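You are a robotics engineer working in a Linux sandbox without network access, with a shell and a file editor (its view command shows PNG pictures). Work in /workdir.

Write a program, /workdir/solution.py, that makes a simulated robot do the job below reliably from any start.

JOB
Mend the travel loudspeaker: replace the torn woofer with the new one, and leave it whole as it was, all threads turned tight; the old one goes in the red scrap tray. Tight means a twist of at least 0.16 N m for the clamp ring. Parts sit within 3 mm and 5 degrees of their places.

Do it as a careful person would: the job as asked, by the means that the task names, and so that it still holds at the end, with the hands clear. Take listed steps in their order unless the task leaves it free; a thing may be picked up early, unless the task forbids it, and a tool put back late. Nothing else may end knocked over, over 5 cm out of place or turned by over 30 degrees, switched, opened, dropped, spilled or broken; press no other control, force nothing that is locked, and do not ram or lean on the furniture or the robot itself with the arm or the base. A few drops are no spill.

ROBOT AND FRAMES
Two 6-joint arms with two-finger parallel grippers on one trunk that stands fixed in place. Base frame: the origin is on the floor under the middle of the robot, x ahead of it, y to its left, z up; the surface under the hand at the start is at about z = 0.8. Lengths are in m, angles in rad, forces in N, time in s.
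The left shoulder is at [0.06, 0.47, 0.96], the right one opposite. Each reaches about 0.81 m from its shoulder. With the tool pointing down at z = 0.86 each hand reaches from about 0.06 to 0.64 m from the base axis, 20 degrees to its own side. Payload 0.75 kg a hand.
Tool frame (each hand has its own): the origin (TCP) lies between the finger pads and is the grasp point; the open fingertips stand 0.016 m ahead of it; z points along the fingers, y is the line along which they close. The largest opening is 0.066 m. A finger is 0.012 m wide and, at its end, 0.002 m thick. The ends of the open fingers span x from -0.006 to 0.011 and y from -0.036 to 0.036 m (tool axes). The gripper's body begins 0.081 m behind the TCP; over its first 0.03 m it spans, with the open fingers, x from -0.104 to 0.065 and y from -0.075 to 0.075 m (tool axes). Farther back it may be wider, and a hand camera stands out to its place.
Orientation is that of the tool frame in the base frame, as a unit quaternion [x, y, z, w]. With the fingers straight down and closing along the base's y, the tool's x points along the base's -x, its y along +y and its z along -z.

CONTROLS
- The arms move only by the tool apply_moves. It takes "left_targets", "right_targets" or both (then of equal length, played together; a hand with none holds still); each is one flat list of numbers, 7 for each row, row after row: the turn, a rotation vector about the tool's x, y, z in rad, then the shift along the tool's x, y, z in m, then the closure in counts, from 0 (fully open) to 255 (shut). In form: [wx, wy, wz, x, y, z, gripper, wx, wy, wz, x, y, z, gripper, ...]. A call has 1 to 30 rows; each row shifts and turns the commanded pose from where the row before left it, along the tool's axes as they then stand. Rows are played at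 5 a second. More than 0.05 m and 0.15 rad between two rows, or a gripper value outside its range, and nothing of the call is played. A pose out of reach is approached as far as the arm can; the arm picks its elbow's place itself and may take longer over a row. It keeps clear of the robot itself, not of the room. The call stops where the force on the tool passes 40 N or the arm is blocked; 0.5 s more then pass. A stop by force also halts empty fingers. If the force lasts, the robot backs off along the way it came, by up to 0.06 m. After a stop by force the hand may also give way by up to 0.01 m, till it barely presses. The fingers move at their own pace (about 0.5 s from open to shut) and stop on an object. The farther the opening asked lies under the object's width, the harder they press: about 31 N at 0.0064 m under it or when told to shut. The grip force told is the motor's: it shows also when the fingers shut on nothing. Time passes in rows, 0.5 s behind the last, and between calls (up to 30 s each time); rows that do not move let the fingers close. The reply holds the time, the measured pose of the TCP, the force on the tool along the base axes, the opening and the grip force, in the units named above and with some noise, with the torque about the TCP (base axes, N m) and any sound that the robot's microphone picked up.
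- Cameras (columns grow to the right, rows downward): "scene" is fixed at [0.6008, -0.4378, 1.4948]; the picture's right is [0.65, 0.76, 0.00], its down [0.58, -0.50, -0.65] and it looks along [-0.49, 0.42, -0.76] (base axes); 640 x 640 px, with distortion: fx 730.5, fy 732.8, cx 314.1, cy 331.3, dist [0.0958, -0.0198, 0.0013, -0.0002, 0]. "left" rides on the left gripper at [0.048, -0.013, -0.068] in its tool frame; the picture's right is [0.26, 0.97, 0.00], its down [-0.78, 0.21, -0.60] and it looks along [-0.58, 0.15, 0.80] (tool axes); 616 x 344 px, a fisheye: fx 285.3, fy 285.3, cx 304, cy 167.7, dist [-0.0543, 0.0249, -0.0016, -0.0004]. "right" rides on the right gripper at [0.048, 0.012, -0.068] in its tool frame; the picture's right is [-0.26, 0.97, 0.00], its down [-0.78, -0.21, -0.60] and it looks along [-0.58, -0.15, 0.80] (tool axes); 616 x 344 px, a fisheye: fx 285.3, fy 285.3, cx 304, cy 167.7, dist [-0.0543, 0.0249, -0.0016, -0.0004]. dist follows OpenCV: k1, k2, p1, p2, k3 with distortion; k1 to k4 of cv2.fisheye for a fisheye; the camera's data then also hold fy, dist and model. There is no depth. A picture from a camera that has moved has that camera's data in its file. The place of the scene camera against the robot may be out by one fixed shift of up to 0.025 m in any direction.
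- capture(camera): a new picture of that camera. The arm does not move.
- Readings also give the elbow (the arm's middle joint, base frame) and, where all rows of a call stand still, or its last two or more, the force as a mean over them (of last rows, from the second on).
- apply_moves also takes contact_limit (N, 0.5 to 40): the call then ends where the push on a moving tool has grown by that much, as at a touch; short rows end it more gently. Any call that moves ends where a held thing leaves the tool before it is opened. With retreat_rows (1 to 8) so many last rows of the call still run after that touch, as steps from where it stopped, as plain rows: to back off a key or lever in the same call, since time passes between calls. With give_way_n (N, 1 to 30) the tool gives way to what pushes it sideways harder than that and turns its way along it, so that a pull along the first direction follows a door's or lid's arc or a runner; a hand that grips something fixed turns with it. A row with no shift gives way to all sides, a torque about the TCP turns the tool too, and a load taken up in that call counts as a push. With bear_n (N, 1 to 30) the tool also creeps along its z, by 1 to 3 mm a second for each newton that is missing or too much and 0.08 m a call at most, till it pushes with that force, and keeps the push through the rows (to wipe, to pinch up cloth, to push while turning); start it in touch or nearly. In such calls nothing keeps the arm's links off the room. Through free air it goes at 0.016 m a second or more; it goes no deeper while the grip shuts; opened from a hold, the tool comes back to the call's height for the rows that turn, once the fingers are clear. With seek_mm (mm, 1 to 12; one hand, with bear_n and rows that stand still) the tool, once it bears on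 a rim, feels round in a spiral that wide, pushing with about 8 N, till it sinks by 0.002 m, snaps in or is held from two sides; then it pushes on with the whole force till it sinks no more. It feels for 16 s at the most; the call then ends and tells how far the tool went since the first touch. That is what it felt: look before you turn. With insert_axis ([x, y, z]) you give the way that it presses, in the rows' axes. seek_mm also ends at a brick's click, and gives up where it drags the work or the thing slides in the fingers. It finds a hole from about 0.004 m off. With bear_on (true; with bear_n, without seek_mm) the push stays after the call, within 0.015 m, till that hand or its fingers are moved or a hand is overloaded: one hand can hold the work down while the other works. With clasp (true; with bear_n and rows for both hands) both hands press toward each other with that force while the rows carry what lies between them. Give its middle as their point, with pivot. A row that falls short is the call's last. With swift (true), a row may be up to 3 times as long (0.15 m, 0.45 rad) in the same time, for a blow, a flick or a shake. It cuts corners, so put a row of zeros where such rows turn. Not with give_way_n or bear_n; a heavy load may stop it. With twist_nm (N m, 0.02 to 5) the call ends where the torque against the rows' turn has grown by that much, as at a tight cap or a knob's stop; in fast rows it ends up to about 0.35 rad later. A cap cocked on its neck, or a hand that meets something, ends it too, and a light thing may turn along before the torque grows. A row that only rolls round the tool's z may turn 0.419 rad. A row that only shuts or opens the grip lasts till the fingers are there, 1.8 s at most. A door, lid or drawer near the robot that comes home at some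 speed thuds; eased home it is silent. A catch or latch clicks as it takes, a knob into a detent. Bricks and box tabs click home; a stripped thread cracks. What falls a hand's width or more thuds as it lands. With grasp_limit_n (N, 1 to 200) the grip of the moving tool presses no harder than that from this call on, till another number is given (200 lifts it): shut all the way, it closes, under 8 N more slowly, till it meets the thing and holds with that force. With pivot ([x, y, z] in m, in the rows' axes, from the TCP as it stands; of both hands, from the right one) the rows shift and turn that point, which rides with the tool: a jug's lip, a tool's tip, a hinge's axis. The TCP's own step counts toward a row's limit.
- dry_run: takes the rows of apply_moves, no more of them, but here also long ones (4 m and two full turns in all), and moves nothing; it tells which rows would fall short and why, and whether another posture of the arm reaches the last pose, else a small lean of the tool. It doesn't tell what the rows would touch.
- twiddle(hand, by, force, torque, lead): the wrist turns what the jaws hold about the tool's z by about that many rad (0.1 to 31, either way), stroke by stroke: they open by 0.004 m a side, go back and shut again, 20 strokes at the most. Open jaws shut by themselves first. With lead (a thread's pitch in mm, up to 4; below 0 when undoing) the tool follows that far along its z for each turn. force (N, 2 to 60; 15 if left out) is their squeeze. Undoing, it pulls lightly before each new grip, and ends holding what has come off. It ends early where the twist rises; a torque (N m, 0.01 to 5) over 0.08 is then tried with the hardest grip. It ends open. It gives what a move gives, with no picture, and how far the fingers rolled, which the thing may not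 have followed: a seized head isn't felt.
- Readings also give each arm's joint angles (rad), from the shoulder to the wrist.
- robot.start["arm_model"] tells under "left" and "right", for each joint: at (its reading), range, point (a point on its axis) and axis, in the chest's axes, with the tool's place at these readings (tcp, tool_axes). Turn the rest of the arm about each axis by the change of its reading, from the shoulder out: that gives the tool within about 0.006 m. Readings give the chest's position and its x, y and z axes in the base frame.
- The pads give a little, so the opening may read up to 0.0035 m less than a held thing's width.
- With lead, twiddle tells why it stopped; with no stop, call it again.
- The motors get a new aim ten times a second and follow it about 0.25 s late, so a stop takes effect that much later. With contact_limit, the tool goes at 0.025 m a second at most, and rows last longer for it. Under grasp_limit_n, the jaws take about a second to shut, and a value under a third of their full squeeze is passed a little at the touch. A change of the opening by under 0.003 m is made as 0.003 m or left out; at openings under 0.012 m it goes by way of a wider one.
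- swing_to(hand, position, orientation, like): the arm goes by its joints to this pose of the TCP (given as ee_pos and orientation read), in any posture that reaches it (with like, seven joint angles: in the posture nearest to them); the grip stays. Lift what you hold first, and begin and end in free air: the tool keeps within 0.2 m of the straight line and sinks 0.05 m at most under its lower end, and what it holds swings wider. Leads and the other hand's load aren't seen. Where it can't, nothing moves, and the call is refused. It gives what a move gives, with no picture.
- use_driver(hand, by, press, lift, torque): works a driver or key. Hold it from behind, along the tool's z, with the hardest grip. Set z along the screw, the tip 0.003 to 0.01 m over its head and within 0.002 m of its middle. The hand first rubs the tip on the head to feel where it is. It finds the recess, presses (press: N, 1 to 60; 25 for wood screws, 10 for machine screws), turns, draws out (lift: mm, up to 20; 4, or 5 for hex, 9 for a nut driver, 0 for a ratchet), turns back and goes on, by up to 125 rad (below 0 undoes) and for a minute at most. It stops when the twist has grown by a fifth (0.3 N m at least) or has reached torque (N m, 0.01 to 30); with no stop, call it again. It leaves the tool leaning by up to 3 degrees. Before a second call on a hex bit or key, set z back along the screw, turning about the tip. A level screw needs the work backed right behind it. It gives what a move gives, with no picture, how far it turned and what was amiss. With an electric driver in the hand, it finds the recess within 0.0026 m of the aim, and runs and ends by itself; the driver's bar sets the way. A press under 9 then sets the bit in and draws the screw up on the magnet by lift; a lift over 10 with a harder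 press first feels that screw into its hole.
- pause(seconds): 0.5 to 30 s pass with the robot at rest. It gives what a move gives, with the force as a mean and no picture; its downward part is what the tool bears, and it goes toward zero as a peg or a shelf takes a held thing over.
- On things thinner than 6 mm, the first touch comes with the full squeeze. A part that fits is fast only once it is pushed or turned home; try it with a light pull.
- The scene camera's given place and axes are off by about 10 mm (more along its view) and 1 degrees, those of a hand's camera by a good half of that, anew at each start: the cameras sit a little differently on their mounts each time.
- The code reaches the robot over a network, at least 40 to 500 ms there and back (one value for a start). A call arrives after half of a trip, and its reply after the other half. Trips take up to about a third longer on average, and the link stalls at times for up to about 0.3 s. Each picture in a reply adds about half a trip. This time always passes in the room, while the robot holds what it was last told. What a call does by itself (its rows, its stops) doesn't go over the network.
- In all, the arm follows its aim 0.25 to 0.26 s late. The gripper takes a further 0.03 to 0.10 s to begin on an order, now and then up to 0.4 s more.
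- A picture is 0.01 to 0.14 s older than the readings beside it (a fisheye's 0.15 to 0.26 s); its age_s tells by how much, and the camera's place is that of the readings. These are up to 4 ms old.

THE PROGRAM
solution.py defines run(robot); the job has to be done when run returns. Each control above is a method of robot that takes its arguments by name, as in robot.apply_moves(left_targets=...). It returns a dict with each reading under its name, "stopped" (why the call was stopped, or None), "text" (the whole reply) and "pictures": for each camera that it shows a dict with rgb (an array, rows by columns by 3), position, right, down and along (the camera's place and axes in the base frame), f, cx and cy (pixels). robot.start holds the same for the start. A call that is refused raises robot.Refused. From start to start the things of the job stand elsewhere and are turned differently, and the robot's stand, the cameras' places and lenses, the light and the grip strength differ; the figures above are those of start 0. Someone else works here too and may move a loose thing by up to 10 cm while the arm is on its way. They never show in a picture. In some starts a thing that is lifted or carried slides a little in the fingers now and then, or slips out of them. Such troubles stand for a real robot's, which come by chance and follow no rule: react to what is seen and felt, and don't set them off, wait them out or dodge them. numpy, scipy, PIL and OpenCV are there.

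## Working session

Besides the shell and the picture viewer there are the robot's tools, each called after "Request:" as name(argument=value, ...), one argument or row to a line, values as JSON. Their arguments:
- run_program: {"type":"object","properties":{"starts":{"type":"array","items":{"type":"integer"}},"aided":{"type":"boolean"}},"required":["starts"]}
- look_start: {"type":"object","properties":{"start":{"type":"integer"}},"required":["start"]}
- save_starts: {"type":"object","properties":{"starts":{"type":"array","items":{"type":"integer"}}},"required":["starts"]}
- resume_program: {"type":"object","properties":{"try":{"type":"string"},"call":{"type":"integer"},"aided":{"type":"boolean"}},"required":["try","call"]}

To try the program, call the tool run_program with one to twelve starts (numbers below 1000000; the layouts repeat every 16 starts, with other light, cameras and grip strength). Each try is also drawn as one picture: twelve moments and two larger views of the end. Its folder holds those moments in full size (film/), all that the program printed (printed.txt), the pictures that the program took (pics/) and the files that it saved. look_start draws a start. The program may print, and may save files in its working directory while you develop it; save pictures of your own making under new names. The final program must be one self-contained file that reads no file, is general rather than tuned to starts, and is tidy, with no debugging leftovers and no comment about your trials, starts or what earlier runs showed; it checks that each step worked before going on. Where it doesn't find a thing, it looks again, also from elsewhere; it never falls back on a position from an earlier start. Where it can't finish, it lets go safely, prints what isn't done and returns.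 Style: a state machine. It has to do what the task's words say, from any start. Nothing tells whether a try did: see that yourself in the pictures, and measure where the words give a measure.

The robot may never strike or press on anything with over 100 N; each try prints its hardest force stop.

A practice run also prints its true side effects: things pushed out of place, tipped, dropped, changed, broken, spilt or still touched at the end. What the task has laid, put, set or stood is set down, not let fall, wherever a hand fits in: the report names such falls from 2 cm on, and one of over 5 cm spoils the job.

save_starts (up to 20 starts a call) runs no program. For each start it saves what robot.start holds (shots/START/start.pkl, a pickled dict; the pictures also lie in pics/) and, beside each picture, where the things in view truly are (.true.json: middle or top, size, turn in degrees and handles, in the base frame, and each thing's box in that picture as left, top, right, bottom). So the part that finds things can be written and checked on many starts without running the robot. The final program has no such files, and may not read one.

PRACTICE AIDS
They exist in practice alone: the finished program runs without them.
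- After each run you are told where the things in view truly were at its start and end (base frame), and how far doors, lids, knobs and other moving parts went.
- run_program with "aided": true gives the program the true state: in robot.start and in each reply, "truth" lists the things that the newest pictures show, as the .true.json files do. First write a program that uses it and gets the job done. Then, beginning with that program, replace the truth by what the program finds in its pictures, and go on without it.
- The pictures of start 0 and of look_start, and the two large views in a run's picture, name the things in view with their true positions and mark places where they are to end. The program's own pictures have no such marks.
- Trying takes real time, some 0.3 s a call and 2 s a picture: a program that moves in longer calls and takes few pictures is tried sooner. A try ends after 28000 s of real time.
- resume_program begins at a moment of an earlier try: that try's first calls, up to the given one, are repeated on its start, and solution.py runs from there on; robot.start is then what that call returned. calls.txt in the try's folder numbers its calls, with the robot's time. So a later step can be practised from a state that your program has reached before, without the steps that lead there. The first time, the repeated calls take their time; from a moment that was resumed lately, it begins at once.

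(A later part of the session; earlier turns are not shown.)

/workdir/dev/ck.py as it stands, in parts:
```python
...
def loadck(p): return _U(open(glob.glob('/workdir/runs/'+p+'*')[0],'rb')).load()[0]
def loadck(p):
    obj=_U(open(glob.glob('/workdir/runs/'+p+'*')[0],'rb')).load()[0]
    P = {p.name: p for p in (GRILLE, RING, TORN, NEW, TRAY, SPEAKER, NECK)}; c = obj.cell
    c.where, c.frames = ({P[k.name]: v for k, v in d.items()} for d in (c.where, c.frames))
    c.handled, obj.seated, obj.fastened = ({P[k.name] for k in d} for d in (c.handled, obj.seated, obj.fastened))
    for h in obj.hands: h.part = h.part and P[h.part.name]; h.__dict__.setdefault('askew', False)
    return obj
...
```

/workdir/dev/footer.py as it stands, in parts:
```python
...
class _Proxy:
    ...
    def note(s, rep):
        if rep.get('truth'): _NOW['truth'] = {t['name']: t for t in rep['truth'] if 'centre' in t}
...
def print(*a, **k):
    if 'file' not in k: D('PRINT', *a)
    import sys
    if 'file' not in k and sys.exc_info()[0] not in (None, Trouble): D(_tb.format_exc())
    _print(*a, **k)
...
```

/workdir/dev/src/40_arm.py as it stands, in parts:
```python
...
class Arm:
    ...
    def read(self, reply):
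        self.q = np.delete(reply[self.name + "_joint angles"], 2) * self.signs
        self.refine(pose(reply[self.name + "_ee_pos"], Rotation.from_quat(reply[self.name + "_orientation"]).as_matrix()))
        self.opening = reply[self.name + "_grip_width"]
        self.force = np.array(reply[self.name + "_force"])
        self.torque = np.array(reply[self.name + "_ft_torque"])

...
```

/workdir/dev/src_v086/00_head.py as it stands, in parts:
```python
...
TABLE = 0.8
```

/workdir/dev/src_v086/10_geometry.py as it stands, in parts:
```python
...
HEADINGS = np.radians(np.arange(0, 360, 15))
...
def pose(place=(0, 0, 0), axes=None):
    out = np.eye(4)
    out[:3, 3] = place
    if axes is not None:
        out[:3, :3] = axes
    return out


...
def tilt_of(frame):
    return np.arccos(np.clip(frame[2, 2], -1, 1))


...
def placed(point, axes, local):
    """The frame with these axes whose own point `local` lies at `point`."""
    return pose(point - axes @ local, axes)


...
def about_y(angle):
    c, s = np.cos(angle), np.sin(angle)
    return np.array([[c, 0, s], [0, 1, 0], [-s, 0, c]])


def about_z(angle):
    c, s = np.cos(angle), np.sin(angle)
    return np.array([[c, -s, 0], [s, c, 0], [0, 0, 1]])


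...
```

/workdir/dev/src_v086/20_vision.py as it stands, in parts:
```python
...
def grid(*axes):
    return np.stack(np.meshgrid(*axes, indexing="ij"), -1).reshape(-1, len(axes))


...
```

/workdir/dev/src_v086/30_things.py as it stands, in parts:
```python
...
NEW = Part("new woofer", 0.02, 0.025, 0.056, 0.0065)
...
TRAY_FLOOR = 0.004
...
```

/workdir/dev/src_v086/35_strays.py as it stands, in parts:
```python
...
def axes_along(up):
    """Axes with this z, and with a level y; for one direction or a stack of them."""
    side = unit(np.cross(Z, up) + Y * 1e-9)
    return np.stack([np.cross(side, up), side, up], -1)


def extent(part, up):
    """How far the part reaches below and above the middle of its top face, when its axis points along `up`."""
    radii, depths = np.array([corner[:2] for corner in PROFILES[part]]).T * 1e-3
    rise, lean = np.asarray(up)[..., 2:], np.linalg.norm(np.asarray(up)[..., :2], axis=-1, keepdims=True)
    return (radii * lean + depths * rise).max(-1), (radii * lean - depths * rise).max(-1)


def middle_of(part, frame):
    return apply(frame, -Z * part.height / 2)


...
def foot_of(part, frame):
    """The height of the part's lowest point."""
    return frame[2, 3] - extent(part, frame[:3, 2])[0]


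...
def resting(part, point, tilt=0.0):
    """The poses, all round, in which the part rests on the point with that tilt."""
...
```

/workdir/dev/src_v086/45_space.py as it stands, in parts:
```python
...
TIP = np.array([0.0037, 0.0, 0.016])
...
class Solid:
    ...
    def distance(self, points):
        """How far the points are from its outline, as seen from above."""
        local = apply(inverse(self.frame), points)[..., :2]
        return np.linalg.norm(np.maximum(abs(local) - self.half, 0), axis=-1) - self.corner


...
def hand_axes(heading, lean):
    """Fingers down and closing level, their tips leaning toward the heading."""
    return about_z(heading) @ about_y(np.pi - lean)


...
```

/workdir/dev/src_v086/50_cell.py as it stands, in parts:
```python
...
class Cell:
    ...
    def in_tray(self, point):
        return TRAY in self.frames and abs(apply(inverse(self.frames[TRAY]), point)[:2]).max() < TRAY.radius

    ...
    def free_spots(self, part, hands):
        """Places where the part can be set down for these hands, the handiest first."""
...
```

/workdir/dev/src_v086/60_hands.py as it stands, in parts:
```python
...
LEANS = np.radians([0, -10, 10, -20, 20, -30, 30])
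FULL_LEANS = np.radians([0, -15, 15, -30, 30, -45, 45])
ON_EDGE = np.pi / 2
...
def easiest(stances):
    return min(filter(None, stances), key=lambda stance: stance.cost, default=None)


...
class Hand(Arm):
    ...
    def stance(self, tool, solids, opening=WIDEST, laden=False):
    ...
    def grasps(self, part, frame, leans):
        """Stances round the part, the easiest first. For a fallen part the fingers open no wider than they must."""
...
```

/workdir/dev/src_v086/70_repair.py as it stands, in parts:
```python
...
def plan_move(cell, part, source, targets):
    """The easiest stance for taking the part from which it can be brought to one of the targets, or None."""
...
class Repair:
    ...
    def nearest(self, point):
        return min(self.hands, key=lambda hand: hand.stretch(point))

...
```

```bash
cd /workdir && cat dev/src/35_strays.py; sed -n 1,50p dev/src/30_things.py; cat dev/footer.py dev/ck.py dev/e46.py dev/ed.py
```

```text
# ---------------------------------------------------------------- parts in any pose
# A part is a solid of revolution. Each band of its profile runs on to a corner (radius, depth in mm) and has a look.

WOOFER_BODY = [(20, 0, "black"), (20, 6, "black"), (14, 15, "black"), (13, 15.2, "metal"), (13, 24.8, "metal"), (0, 25, "metal")]
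PROFILES = {GRILLE: [(0, 0.2, None), (25, 0, "holes"), (29, 0.2, "metal"), (29, 20.5, "metal"), (27, 20.3, "metal"),
                     (27, 2, "metal"), (0, 1.8, "holes")],
            RING: [(17.2, 0.2, None), (25.5, 0, "orange"), (25.5, 16, "knurl"), (22.4, 15.8, "orange"), (22.4, 3.2, "knurl"),
                   (17.2, 3, "knurl"), (17.2, 0.2, "knurl")],
            NEW: [(0, 0, None), (5.7, 1.7, "black"), (14.25, 1.5, "yellow"), *WOOFER_BODY],
            TORN: [(0, 1.7, None), (15, 1.5, "paper"), *WOOFER_BODY]}
TELLING = {GRILLE: ["holes"], RING: ["orange"], NEW: ["black", "yellow"], TORN: ["black"]}
LEAST_MATCH = {GRILLE: (0.17, -0.3), RING: (0.2, -0.03), NEW: (0.0, -0.03), TORN: (0.0, -0.03)}
LINES = (np.ones((1, 11)), np.ones((11, 1)), np.eye(9), np.eye(9)[::-1])
BENCH_EDGE = 0.185          # where the bench meets the robot's base
RESTING_TILTS = np.radians([0, 67, 90, 180])
ALL_AXES = np.concatenate([circle(int(32 * np.sin(tilt)) + 1) * np.sin(tilt) + Z * np.cos(tilt) for tilt in np.linspace(0, np.pi, 17)])
MAP_STEP = 0.004
MAP_SHAPE = (140, 260)
MAP = grid(*(np.arange(count) * MAP_STEP for count in MAP_SHAPE), [0.0]) + [0.16, -0.52, TABLE]     # points all over the bench


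def evidence(view, look):
    """For each pixel, how far it speaks for (up to 1) or against (down to -1) a surface with that look."""
    brightness = view.smooth.max(0)
    if look in ("orange", "yellow"):
        return 2 * getattr(view, look) - 1
    if look == "knurl":
        return np.maximum(2 * view.orange - 1, view.dull * (1 - view.teal) * (1 - view.red) - 1.1)
    if look == "holes":
        blue = view.colour[..., 2]
        around = np.min([cv2.morphologyEx(blue, cv2.MORPH_CLOSE, line.astype(np.uint8)) for line in LINES], axis=0)
        return 2 * ramp(cv2.blur((around - blue) / (around + 0.1), (11, 11)), 0.012, 0.04) * (1 - view.teal) * (1 - view.red) - 1
    plain = ramp(view.saturation, 0.45, 0.3) * (1 - view.teal)
    if look == "black":
        return 2 * plain * ramp(brightness, 0.75, 0.35) - 1
    if look == "paper":
        return plain * (1 + 0.6 * ramp(brightness, 0.95, 0.75)) - 1
    return plain * (0.95 + 0.2 * ramp(brightness, 1.0, 0.8)) - 1


def first_band(profile, eyes, rays):
    """The number of the band that each ray meets first, or 0; eyes and rays are in the part's frame, in mm."""
    (ex, ey, ez), (rx, ry, rz) = np.moveaxis(eyes, -1, 0), np.moveaxis(rays, -1, 0)
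    flat, cross, aside = rx * rx + ry * ry, ex * rx + ey * ry, ex * ex + ey * ey
    nearest, band = np.full(rx.shape, np.inf), np.zeros(rx.shape, int)
    for index, ((r0, d0, _), (r1, d1, _)) in enumerate(zip(profile, profile[1:]), 1):
        slope = (r1 - r0) / (d0 - d1)
        radius, growth = r0 + slope * (ez + d0), slope * rz
        a, b = flat - growth * growth, cross - radius * growth
        square = b * b - a * (aside - radius * radius)
        root = np.sqrt(np.abs(square))
        for distance in ((-b - root) / a, (-b + root) / a):
            hit = (square > 0) & (distance < nearest) & (abs(ez + distance * rz + (d0 + d1) / 2) < abs(d1 - d0) / 2)
            nearest[hit], band[hit] = distance[hit], index
    return band


def axes_along(up):
    """Axes with this z, and with a level y; for one direction or a stack of them."""
    side = unit(np.cross(Z, up) + Y * 1e-9)
    return np.stack([np.cross(side, up), side, up], -1)


def extent(part, up):
    """How far the part reaches below and above the middle of its top face, when its axis points along `up`."""
    radii, depths = np.array([corner[:2] for corner in PROFILES[part]]).T * 1e-3
    rise, lean = np.asarray(up)[..., 2:], np.linalg.norm(np.asarray(up)[..., :2], axis=-1, keepdims=True)
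    return (radii * lean + depths * rise).max(-1), (radii * lean - depths * rise).max(-1)


def middle_of(part, frame):
    return apply(frame, -Z * part.height / 2)


def upright(frame):
    return tilt_of(frame) < np.radians(12)


def foot_of(part, frame):
    """The height of the part's lowest point."""
    return frame[2, 3] - extent(part, frame[:3, 2])[0]


def on_case(part, frame):
    return foot_of(part, frame) > TABLE + 0.028


def resting(part, point, tilt=0.0):
    """The poses, all round, in which the part rests on the point with that tilt."""
    poses = []
    for heading, signed in grid(HEADINGS, [tilt, -tilt]) if tilt else grid(HEADINGS[::2], [0.0]):
        axes = about_z(heading) @ about_y(signed)
        poses.append(pose(point + axes[:, 2] * [1, 1, 0] * part.height / 2 + Z * extent(part, axes[:, 2])[0], axes))
    return poses


class Window:
    """A square bundle of a view's rays round a point, with what their pixels say for each look of a part and for edges."""

    def __init__(self, view, part, point, half, count):
        self.part, self.point, self.count, self.pitch = part, point, count, 2 * half / (count - 1)
        self.eye = view.frame[:3, 3]
        self.axes = axes_along(unit(point - self.eye))
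        points = apply(pose(point, self.axes), grid(*[np.linspace(-half, half, count)] * 2, [0.0]))
        self.rays, pixels = unit(points - self.eye), view.pixels(points).reshape(count, count, 2)
        blur = 0.45 * self.pitch * view.focal[0] / np.linalg.norm(point - self.eye)
        looks = list(dict.fromkeys(look for _, _, look in PROFILES[part]))
        self.faces = np.array([looks.index(look) for _, _, look in PROFILES[part]])
        votes = [sample(cv2.GaussianBlur(evidence(view, look), (0, 0), blur), pixels) for look in looks[1:]]
        shades = np.log([sample(cv2.GaussianBlur(shade, (0, 0), blur), pixels) + 0.1 for shade in cv2.split(view.colour)])
        steps = [np.tanh(np.linalg.norm(shades - np.roll(shades, -1, axis), axis=0) / 0.5) - 0.35 for axis in (1, 2)]
        self.shown = view.shows(pixels) * sample(view.clear, pixels)
        self.images = np.r_[np.minimum(votes, 0.4), steps] * self.shown
        size = part.radius / self.pitch
        self.weights = np.r_[np.full(len(votes), 1 / (np.pi * size ** 2)), [1 / (8 * size)] * 2]

    def layers(self, middles, ups):
        """For each pose of the part, where its looks and its edges would show."""
        axes = axes_along(ups)
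        eyes = np.einsum("hi,hij->hj", self.eye - middles - ups * self.part.height / 2, axes)[:, None] * 1e3
        faces = self.faces[first_band(PROFILES[self.part], eyes, self.rays @ axes)].reshape(-1, self.count, self.count)
        return np.stack([faces == face for face in range(1, self.faces.max() + 1)]
                        + [faces != np.roll(faces, -1, axis) for axis in (1, 2)], 1)

    def score(self, middles, ups):
        return (self.layers(middles, ups) * self.images).sum((2, 3)) @ self.weights

    def scan(self, middles, ups):
        """Rough scores for many places (columns) with each axis (rows), got by sliding its layers over the window."""
        layers = self.layers(self.point, ups)[..., ::-1, ::-1] * self.weights[:, None, None]
        maps = signal.fftconvolve(layers, self.images[None], "same", axes=(2, 3)).sum(1)
        cells = (middles - self.point) @ self.axes[:, :2] / self.pitch + self.count // 2
        return np.array([sample(image.T, places) for image, places in zip(maps, cells)])

    def match(self, middle, up):
        """The mean vote for the part's looks, and the vote for its edges that holds on three quarters of its sides."""
        layers = self.layers(middle[None], up[None])[0]
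        cells = np.indices(layers.shape[1:]).T - ndimage.center_of_mass(layers[:-2].any(0) + 1e-9)
        sectors = (np.angle(cells @ [1, 1j]).T * 4 / np.pi).round().astype(int) % 8
        votes, weights = layers * self.images, layers * self.shown + 1e-6
        edges, counts = (np.bincount(sectors.ravel(), image[-2:].sum(0).ravel(), 8) for image in (votes, weights))
        return votes[:-2].sum() / weights[:-2].sum(), np.sort((edges - 0.3) / (counts + 3))[2]


def locate(views, part, guess, reach, any_tilt=True, edge_slack=0.0):
    """The pose within about `reach` of the guess, resting on what that rests on, that best explains the views; or None."""
    centre = middle_of(part, guess)
    low, high = (TABLE + 0.03, TABLE + 0.06) if on_case(part, guess) else (foot_of(part, guess),) * 2

    def rest_height(ups):
        return extent(part, ups)[0] - ups[:, 2] * part.height / 2

    def leaning(ups):
        return 0.2 * np.minimum(abs(np.arccos(ups[:, 2:].clip(-1, 1)) - RESTING_TILTS).min(1), 0.25)

    ups = ALL_AXES if any_tilt else guess[None, :3, 2]
    places = grid(centre[0] + span(reach, 0.002), centre[1] + span(reach, 0.002), np.arange(low, high + 0.001, 0.007))
    places = places[places[:, 0] > min(BENCH_EDGE, centre[0])]
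    middles = places + Z * rest_height(ups)[:, None, None]
    scores = np.mean([Window(view, part, centre, 1.3 * part.radius + reach, 49).scan(middles, ups) for view in views], axis=0)
    best = np.argsort(leaning(ups) - scores.max(1))[:30]
    middles, ups = middles[best, scores[best].argmax(1)], ups[best]
    windows = [Window(view, part, middles[0], 1.3 * part.radius + 0.008, 41) for view in views]
    random = np.random.default_rng(0)
    for stage, scatter in enumerate(0.7 ** np.arange(6)):
        picks = random.integers(len(middles), size=200)
        middles = np.r_[middles, middles[picks] + random.normal(0, 0.002 * scatter, (len(picks), 3))]
        ups = np.r_[ups, unit(ups[picks] + random.normal(0, (0.12 if any_tilt else 0.03) * scatter, (len(picks), 3)))]
        foot = middles[:, 2] - rest_height(ups)
        score = np.mean([window.score(middles, ups) for window in windows], axis=0)
        best = np.argsort(20 * abs(foot - foot.clip(low, high)) + leaning(ups) - score)[:20 - 3 * stage]
        middles, ups = middles[best], ups[best]
    match = np.mean([window.match(middles[0], ups[0]) for window in windows], axis=0) + [0.0, edge_slack]
    return placed(middles[0], axes_along(ups[0]), -Z * part.height / 2) if all(match > LEAST_MATCH[part]) else None


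def identify(views, part, guess):
    """The pose of a part that may lie anyhow: from its sharp marks where its top faces up, else from its whole shape."""
    frame = locate(views, part, guess, 0.025)
    rough = guess if frame is None else frame
    if part is TORN or (part is RING and tilt_of(rough) > 0.7):
        return frame
    starts = [pose(middle_of(part, rough) + Z * part.height / 2)] + [rough] * bool(0.1 < tilt_of(rough) < 0.7)
    for view in views:
        for start in starts:
            seen = see_part(view, part, start, 0.012, 0.003, 6)
            if seen and seen.share > 0.75 and seen.frame[2, 3] > TABLE + part.height - 0.007:
                return seen.frame
    return frame


def likely_places(view, part):
    """Points on the bench at which the view shows a patch of the part's size and look."""
    points = MAP + Z * 0.015
    pixels = view.pixels(points)
    image = cv2.GaussianBlur(np.max([evidence(view, look) for look in TELLING[part]], axis=0), (0, 0), 1.0)
    shown = (view.shows(pixels) * sample(view.clear, pixels)).reshape(MAP_SHAPE)
    plan, size = sample(image, pixels).reshape(MAP_SHAPE) * shown, part.radius / MAP_STEP
    inner, outer = (ndimage.gaussian_filter(plan, width) / (ndimage.gaussian_filter(shown, width) + 0.05)
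                    for width in (0.7 * size, 2 * size))
    patch = (inner - outer) * shown
    return points[((patch == ndimage.maximum_filter(patch, int(2 * size))) & (patch > 0.25)).ravel()]


# ---------------------------------------------------------------- the loudspeaker's case
# Its frame stands on the bench under the woofer's axis, with x toward the label.

CASE_ENDS = (-0.035, 0.097)
CASE_HALF_WIDTH = 0.031
CASE_CORNER = 0.0092
CASE_TOP = 0.042
CASE_BEVEL = 0.0018
CASE_FOOT = 0.005
LABEL = (0.035, 0.093, -0.008, 0.026)
CASE_MIDDLE = X * 0.031


def rounded_rim(x0, x1, half_width, corner):
    """Points round a rectangle with rounded corners, and their outward normals."""
    x0, x1, y = x0 + corner, x1 - corner, half_width - corner
    corners = np.array([[x1, y, 0], [x0, y, 0], [x0, -y, 0], [x1, -y, 0]])
    cores, normals = [], []
    for index in range(4):
        first, last = corners[index], corners[(index + 1) % 4]
        for share in np.linspace(0, 1, 8)[1:-1]:
            cores.append(first)
            normals.append(about_z((index + share) * np.pi / 2)[:, 0])
        for share in np.linspace(0, 1, int(np.linalg.norm(last - first) / 0.0024)):
            cores.append(first + share * (last - first))
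            normals.append(about_z((index + 1) * np.pi / 2)[:, 0])
    return np.array(cores) + np.array(normals) * corner, np.array(normals)


def label_rim():
    x0, x1, y0, y1 = LABEL
    corners = np.array([[x1, y1, CASE_TOP], [x0, y1, CASE_TOP], [x0, y0, CASE_TOP], [x1, y0, CASE_TOP]])
    points, normals = [], []
    for index, count in enumerate((30, 18, 30, 18)):
        first, last = corners[index], corners[(index + 1) % 4]
        points.append(first + np.linspace(0.06, 0.94, count)[:, None] * (last - first))
        normals.append(np.tile(np.cross(Z, unit(last - first)), (count, 1)))
    return np.concatenate(points), np.concatenate(normals)


def case_outline(outermost, screens=()):
    """The case's silhouette and its label's border, less what its outermost part and the parts in `screens` hide.
    A wall that is seen at a grazing angle fades to grey, so its foot has no sharp edge."""
    rim, rim_normals = rounded_rim(*CASE_ENDS, CASE_HALF_WIDTH, CASE_CORNER)
    label, label_normals = label_rim()

    def outline(view, frame):
        eye = apply(inverse(frame), view.frame[:3, 3])


# ---- development logging only
import pickle as _pickle, time as _time, traceback as _tb
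np.set_printoptions(precision=1, suppress=True, linewidth=220)
_U = np.array([1e3, 1e3, 1e3, 57.3, 57.3, 57.3])
_dbg = open('dbg.txt', 'w'); _LOG = []; _NOW = {'truth': {}, 'n': 0, 'pic': 0, 't': 0}
def D(*a): print(f"[{_NOW['n']} p{_NOW['pic']} t{_NOW['t']:.0f}]", *a, file=_dbg, flush=True)
def TR():
    T = _NOW['truth']
    return ' | '.join(f"{n.split()[-1 if n[0] in 'trc' and 'woofer' not in n else 0]} {np.round(np.array(T[n]['centre']) * 1e3).astype(int)} y{T[n]['yaw']:.0f} t{T[n]['tilt']}" for n in ('travel loudspeaker', 'round grille', 'clamp ring', 'torn woofer', 'new woofer') if n in T)
class _Proxy:
    def __init__(s, r): s.r = r; s.start = r.start; s.Refused = r.Refused; s.note(r.start)
    def note(s, rep):
        if rep.get('truth'): _NOW['truth'] = {t['name']: t for t in rep['truth'] if 'centre' in t}
    def __getattr__(s, m):
        def call(**k):
            rep = getattr(s.r, m)(**k); _NOW['n'] += 1; s.note(rep); _NOW['t'] = rep.get('t', _NOW['t'])
            if m == 'capture': _NOW['pic'] += 1
            small = {a: b for a, b in rep.items() if a != 'pictures'}
            small['pictures'] = {c: {a: b for a, b in p.items() if a != 'rgb'} for c, p in rep.get('pictures', {}).items()}
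            _LOG.append((m, k, small))
            odd = [l for l in rep['text'].split('\n') if not l.startswith(('left_', 'right_', 'chest', 't:', 'taken')) and 'joints allow' not in l]
            odd = [l for l in odd if not l.startswith('stops so far')]
            if odd: D('  >>', m, odd)
            return rep
        return call
_VIEWS = []
_look = Arm.look
def _look2(s):
    v = _look(s); _VIEWS.append((_NOW['pic'], s.name, v.frame, s.tool(), s.opening, _NOW['truth'])); return v
Arm.look = _look2
_learn = Cell.learn
def _learn2(s, arm, seen):
    m = gap(seen.frame, s.case); r = _learn(s, arm, seen)
    D('learn', arm.name, seen.support, round(seen.share, 2), 'miss', m * _U, 'rest', gap(r, s.case) * _U, 'case', s.case[:2, 3] * 1e3, round(np.degrees(yaw_of(s.case)), 1), 'err', np.degrees(arm.error[:6]), arm.error[6:] * 1e3); return r
Cell.learn = _learn2
_settle = Arm.settle
def _settle2(s, tool, *a, **k):
    n = _NOW['n']
    try: _settle(s, tool, *a, **k)
    finally: D('settle', s.name, _NOW['n'] - n, gap(s.tool(), tool) * _U)
Arm.settle = _settle2
class _P(_pickle.Pickler):
    def persistent_id(s, o):
        if isinstance(o, _Proxy): return 'robot'
        if isinstance(o, type) and globals().get(o.__name__) is o and o.__module__ == __name__: return o.__name__
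class _UP(_pickle.Unpickler):
    def persistent_load(s, k): return s.robot if k == 'robot' else globals()[k]
def CK(obj, name):
    with open(f"ck_{_NOW['n']:04d}_{name}.pkl", 'wb') as f: _P(f).dump((obj, dict(_NOW)))
def LOAD(robot):
    import base64, io
    u = _UP(io.BytesIO(base64.b64decode(_STATE))); u.robot = robot; obj, now = u.load(); _NOW.update(now); _NOW['pic'] = 0
    P = {p.name: p for p in (GRILLE, RING, TORN, NEW, TRAY, SPEAKER, NECK)}; c = obj.cell
    c.where, c.frames = ({P[k.name]: v for k, v in d.items()} for d in (c.where, c.frames))
    c.handled, obj.seated, obj.fastened = ({P[k.name] for k in d} for d in (c.handled, obj.seated, obj.fastened))
    for h in obj.hands: h.part = h.part and P[h.part.name]; h.__dict__.setdefault('askew', False)
    return obj
_step = Repair.step
def _step2(s, state):
    CK(s, state.name); D('=====', state.name, TR()); return _step(s, state)
Repair.step = _step2
_print = print
def print(*a, **k):
    if 'file' not in k: D('PRINT', *a)
    import sys
    if 'file' not in k and sys.exc_info()[0] not in (None, Trouble): D(_tb.format_exc())
    _print(*a, **k)
_push = Arm.push
def _push2(s, force, *a, **k):
    h = s.heard; _push(s, force, *a, **k)
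    if abs(force[2]) > 10.5 or force[2] > 0: D('push', s.name, force[2], 'F', s.force, 'z', round(s.tool()[2, 3] * 1e3, 1))
Arm.push = _push2
_screw = Arm.screw
def _screw2(s, c, angle, *a, **k):
    r = _screw(s, c, angle, *a, **k); D('screw', round(angle, 2), 'Tz', s.torque[2], 'F', s.force[2], 'z', round(s.tool()[2, 3] * 1e3, 1), 'w', s.opening); return r
Arm.screw = _screw2
_fric = Arm.roll_friction
def _fric2(s):
    r = _fric(s); D('friction', r); return r
Arm.roll_friction = _fric2
def _run(robot):
    if '_STATE' not in globals(): return Repair(robot).run()
    r = LOAD(robot)
    if 'experiment' in globals(): return experiment(r)
    for h in r.hands: h.relax = lambda h=h: h.__dict__.pop('relax')
    r.run()
def run(robot):
    try: _run(_Proxy(robot)); D('===== END', TR())
    except Exception: D(_tb.format_exc()); raise
    finally: _pickle.dump((_LOG, _VIEWS), open('log.pkl', 'wb'))

_identify = identify
def identify(views, part, guess):
    f = _identify(views, part, guess); D('identify', part.name, len(views), guess[:3, 3] * 1e3, None if f is None else (middle_of(part, f) * 1e3, round(np.degrees(tilt_of(f)))), '|', [t for t in TR().split('|') if part.name.split()[-1 if part is RING else 0] in t]); return f
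_judge = Repair.judge
def _judge2(s, part, miss):
    D('judge', part.name, miss[:3, 3] * 1e3, round(np.degrees(tilt_of(miss)), 1)); _judge(s, part, miss)
Repair.judge = _judge2
_seat = Repair.sight_seat
def _seat2(s, hand, yaw, reach):
    r = _seat(s, hand, yaw, reach); D('seat', hand.part.name, gap(hand.load(), r)[:3] * 1e3, 'w', hand.opening); return r
Repair.sight_seat = _seat2
_fit = Repair.fit_grille
def _fit2(s):
    _fit(s); D('after fit', gap(s.cell.case, s.stood) * _U)
Repair.fit_grille = _fit2
# loadck(path) -> Repair object of a checkpoint (offline)
exec(open('/workdir/dev/bench.py').read())
class _U(pickle.Unpickler):
    def persistent_load(s,k): return None if k=='robot' else globals()[k]
def loadck(p): return _U(open(glob.glob('/workdir/runs/'+p+'*')[0],'rb')).load()[0]
def loadck(p):
    obj=_U(open(glob.glob('/workdir/runs/'+p+'*')[0],'rb')).load()[0]
    P = {p.name: p for p in (GRILLE, RING, TORN, NEW, TRAY, SPEAKER, NECK)}; c = obj.cell
    c.where, c.frames = ({P[k.name]: v for k, v in d.items()} for d in (c.where, c.frames))
    c.handled, obj.seated, obj.fastened = ({P[k.name] for k in d} for d in (c.handled, obj.seated, obj.fastened))
    for h in obj.hands: h.part = h.part and P[h.part.name]; h.__dict__.setdefault('askew', False)
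    return obj
def ang(s):
    t=s.tool; h=heading_of(t); l=np.arctan2(t[:2,2]@[np.cos(h),np.sin(h)],-t[2,2])
    return f"{s.hand.name[0]} h{np.degrees(h):.0f} l{np.degrees(l):.0f} c{s.cost:.2f}"


# lay the new woofer face down again and again, and let the program stand it up
PATIENCE = 22
_C = dict(n=0); CYCLES = 4
def flip(self):
    cell = self.cell; rng = np.random.default_rng(_NOW['n'])
    global LEANS
    for tilt in (1.2, 2.62):
        source = cell.frames[NEW]; keep, LEANS = LEANS, np.radians([-45, 45])
        if tilt < 2 and not upright(source): LEANS = keep; continue
        spots = list(islice(cell.free_spots(NEW, [self.nearest(source[:3, 3])]), 120))
        for k in rng.permutation(len(spots))[:12]:
            if stance := plan_move(cell, NEW, source, resting(NEW, spots[k], tilt)): break
        LEANS = keep
        if not stance: raise Trouble('no flip plan')
        hand = stance.hand; hand.pick(NEW, stance)
        target = hand.bring_over(resting(NEW, spots[k], tilt), 0.03); hand.lower(target); hand.let_go(); hand.rise()
        cell.where[NEW] = Place.UNKNOWN; self.search(); D('FLIPPED', tilt, TR())
def pull_grille(self):
    _C['n'] += 1
    try: flip(self)
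    except Trouble as e: D('harness', e); self.recover()
Repair.pull_grille = pull_grille
_due = Repair.due
def due(self):
    d = [s for s in _due(self) if s is not State.SLIDE]
    return [] if d[0] is State.PULL_GRILLE and _C['n'] >= CYCLES else d
Repair.due = due
def sub(f, a, b):
    f='/workdir/dev/src/'+f if '/' not in f else f
    s=open(f).read(); assert s.count(a)==1, (f,s.count(a),a); open(f,'w').write(s.replace(a,b))
def between(f, a, b, new):
    """replace from marker a up to (not including) marker b"""
    f='/workdir/dev/src/'+f if '/' not in f else f
    s=open(f).read(); assert s.count(a)==1,(f,s.count(a),a); i=s.index(a); j=len(s) if b is None else s.index(b,i+1); open(f,'w').write(s[:i]+new+s[j:])
ARM,HANDS,REPAIR,CELL,THINGS,VISION,SPACE='40_arm.py','60_hands.py','70_repair.py','50_cell.py','30_things.py','20_vision.py','45_space.py'
```

```bash
cd /workdir && cat dev/bench.py | head -30; grep -n "HEADINGS =\|^NEW\|^GRILLE\|^RING\|^TORN\|^TRAY\|^NECK\|^SPEAKER\|^WIDEST" dev/src/*.py; ls runs/086_start4*/ck_*INSERT* runs/086_start5*/ck_*INSERT*
cat > dev/mc.py <<'P'
exec(open('/workdir/dev/ck.py').read())
import time
def sample_falls(r, rng, n):
    c = r.cell; src = c.frames[NEW][:3,3].copy(); dst = c.case[:3,3]
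    solids = c.solids([NEW]); out=[]
    while len(out)<n:
        p = src + (dst-src)*rng.uniform(0,1) + rng.normal(0,.03,3); p[2]=TABLE
        if min(s.distance(p) for s in solids) < 0.02: continue
        if c.in_tray(p): p[2]+=TRAY_FLOOR
        tilt = rng.choice([np.radians(67)]*4+[np.pi])
        axes = about_z(rng.uniform(0,2*np.pi)) @ about_y(tilt)
        out.append(pose(p + axes[:,2]*[1,1,0]*NEW.height/2 + Z*extent(NEW,axes[:,2])[0], axes_along(axes[:,2])))
    return out
def plan_up(r):
    cell=r.cell; part=NEW; source=cell.frames[part]
    if not any(h.grasps(part,source,FULL_LEANS) for h in cell.hands): return None
    for tilt in (0.0, ON_EDGE, tilt_of(source)):
        for spot in islice(cell.free_spots(part, [r.nearest(source[:3, 3])]), 3):
            if stance := plan_move(cell, part, source, resting(part, spot, tilt)): return stance
def drag_stance(r):
    cell=r.cell; part=NEW; f=cell.frames[part]
    foot=middle_of(part,f); foot[2]=foot_of(part,f)+0.006
    axes=[hand_axes(*a) for a in grid(HEADINGS,LEANS)]
    solids=cell.solids([part])
    return easiest(h.stance(placed(foot,a,TIP),solids,2*part.radius+0.012) for h in cell.hands for a in axes)
if __name__=='__main__':
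    tot=Counter()
    for s in map(int,sys.argv[1:]):
        p=sorted(glob.glob(f'/workdir/runs/086_start{s}/ck_*INSERT*'))[0].split('runs/')[1]
        r=loadck(p); rng=np.random.default_rng(s); t=time.time(); c=Counter()
        for f in sample_falls(r,rng,30):
            r.cell.note(NEW,f)
            m=middle_of(NEW,f); near=min(r.cell.solids([NEW]),key=lambda s:s.distance(m))
            if plan_up(r): k='ok'
            else: k=('drag' if drag_stance(r) else 'none')+' '+str(getattr(near.owner,'name','base'))+(' in tray' if r.cell.in_tray(m) else '')
            c[k]+=1
        tot+=c; print(s,dict(c),round(time.time()-t),flush=True)
    print(tot)
P
(python3 dev/mc.py 40 41 42 43 44 45 > /tmp/a.txt 2>&1 &  python3 dev/mc.py 46 47 48 49 50 51 > /tmp/b.txt 2>&1; wait; cat /tmp/a.txt /tmp/b.txt)
```

```text
# bench.py : helpers to replay vision on all saved hand pictures
exec(open('/workdir/dev/lab.py').read())
NAMES={GRILLE:'round grille',RING:'clamp ring',TORN:'torn woofer',NEW:'new woofer',TRAY:'scrap tray'}
def runs(*pats): return [os.path.basename(d) for p in pats for d in sorted(glob.glob(f'/workdir/runs/{p}*')) if os.path.exists(d+'/log.pkl') and glob.glob(d+'/pics/*png')]
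def true_top(T,part):
    t=T[NAMES[part]]; return flat_pose(*(np.array(t['centre'])+Z*part.height/2),np.radians(t['yaw']))
def sheet(items,cols=4,scale=.5,out='/tmp/m.png'):
    ims=[]
    for label,im in items:
        im=cv2.resize(im,None,fx=scale,fy=scale,interpolation=cv2.INTER_AREA); cv2.putText(im,label,(3,12),0,.42,(0,255,255),1); ims.append(im)
    while len(ims)%cols: ims.append(0*ims[0])
    cv2.imwrite(out,np.vstack([np.hstack(ims[i:i+cols]) for i in range(0,len(ims),cols)]))
def crop(v,point,half=.045,size=200,img=None):
    c=v.pixels(point); r=half*v.focal[0]/np.linalg.norm(point-v.frame[:3,3]); s=size/2/r
    return cv2.warpAffine(bgr(v) if img is None else img,np.array([[s,0,size/2-s*c[0]],[0,s,size/2-s*c[1]]]),(size,size),flags=cv2.INTER_CUBIC)
def finger_cover(v,tool,opening,points):
    """share of the points that the fingers hide (rough)"""
    eye=v.frame[:3,3]; b=hand_balls(opening,np.zeros(3))[7:]; c=apply(tool,b[:,:3]); d=unit(points-eye)
    t=((c-eye)@d.T).T; dist=np.linalg.norm(eye+d[:,None]*t[...,None]-c,axis=2)
    return (dist<b[:,3]*.8).any(1).mean()

def lazy_views(name,want=lambda *a:True):
    """(call, picture number, view, truth) for the hand pictures of a run, loaded one at a time"""
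    d=glob.glob(f'/workdir/runs/{name}*')[0]
    LOG,V=pickle.load(open(d+'/log.pkl','rb'))
    caps=[(i,r['pictures'][k['camera']]) for i,(m,k,r) in enumerate(LOG,1) if m=='capture']
    files=sorted(glob.glob(d+'/pics/*.png'),key=lambda f:(int(os.path.basename(f).split('_')[0]),f))[-len(caps):]
    for pic,name,frame,tool,opening,truth in V:
        if not want(pic,truth,opening,tool): continue
        p=dict(caps[pic-1][1]);p['rgb']=cv2.imread(files[pic-1])[...,::-1]
dev/src/10_geometry.py:4:HEADINGS = np.radians(np.arange(0, 360, 15))
dev/src/30_things.py:113:GRILLE = Part("grille", 0.029, 0.0205, 0.0625, 0.0165)
dev/src/30_things.py:114:RING = Part("clamp ring", 0.0255, 0.016, 0.059, 0.012)
dev/src/30_things.py:115:TORN = Part("torn woofer", 0.02, 0.025, 0.056, 0.0055)
dev/src/30_things.py:116:NEW = Part("new woofer", 0.02, 0.025, 0.056, 0.0065)
dev/src/30_things.py:117:TRAY = Part("scrap tray", 0.05, 0.024)
dev/src/30_things.py:118:SPEAKER = Part("loudspeaker", 0.066, CASE_TOP)
dev/src/30_things.py:119:NECK = Part("neck", 0.022, 0.006, 0.048, 0.0045)
dev/src/30_things.py:120:TRAY_FLOOR = 0.004
dev/src/40_arm.py:9:WIDEST = 0.066
dev/src/70_repair.py:76:RING_THREAD = 6.6 * np.pi   # the ring is free after this much of a turn
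dev/src/70_repair.py:77:RING_TWIST = 0.21           # N m, beyond the friction of the wrist
dev/src/70_repair.py:99:RING_TIGHT = Play(0.002, 0.003, 0.002, 5)
dev/src/70_repair.py:100:GRILLE_SNAPPED = Play(0.0015, 0.001, 0.002, 3)
dev/src/70_repair.py:101:GRILLE_HOME = Play(0.0015, 0.0006, 0.002, 3)
runs/086_start40/ck_0174_INSERT.pkl
runs/086_start41/ck_0194_INSERT.pkl
runs/086_start42/ck_0170_INSERT.pkl
runs/086_start43/ck_0166_INSERT.pkl
runs/086_start44/ck_0175_INSERT.pkl
runs/086_start45/ck_0199_INSERT.pkl
runs/086_start46/ck_0202_INSERT.pkl
runs/086_start47/ck_0187_INSERT.pkl
runs/086_start48/ck_0190_INSERT.pkl
runs/086_start49/ck_0172_INSERT.pkl
runs/086_start50/ck_0173_INSERT.pkl
runs/086_start51/ck_0166_INSERT.pkl
40 {'ok': 27, 'drag loudspeaker': 2, 'drag clamp ring': 1} 9
41 {'ok': 29, 'drag loudspeaker': 1} 12
42 {'ok': 26, 'drag clamp ring': 4} 14
43 {'ok': 22, 'drag loudspeaker': 5, 'drag grille': 2, 'drag clamp ring': 1} 14
44 {'ok': 24, 'drag loudspeaker': 6} 28
45 {'ok': 24, 'drag grille': 2, 'drag loudspeaker': 3, 'drag clamp ring': 1} 13
Counter({'ok': 152, 'drag loudspeaker': 17, 'drag clamp ring': 7, 'drag grille': 4})
46 {'ok': 26, 'drag loudspeaker': 4} 8
47 {'ok': 26, 'drag loudspeaker': 2, 'drag clamp ring': 1, 'drag base': 1} 10
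48 {'ok': 27, 'drag loudspeaker': 3} 22
49 {'ok': 26, 'drag clamp ring': 2, 'drag loudspeaker': 2} 13
50 {'drag grille': 2, 'ok': 23, 'drag loudspeaker': 4, 'drag clamp ring': 1} 14
51 {'ok': 24, 'drag loudspeaker': 6} 11
Counter({'ok': 152, 'drag loudspeaker': 21, 'drag clamp ring': 4, 'drag grille': 2, 'drag base': 1})
```

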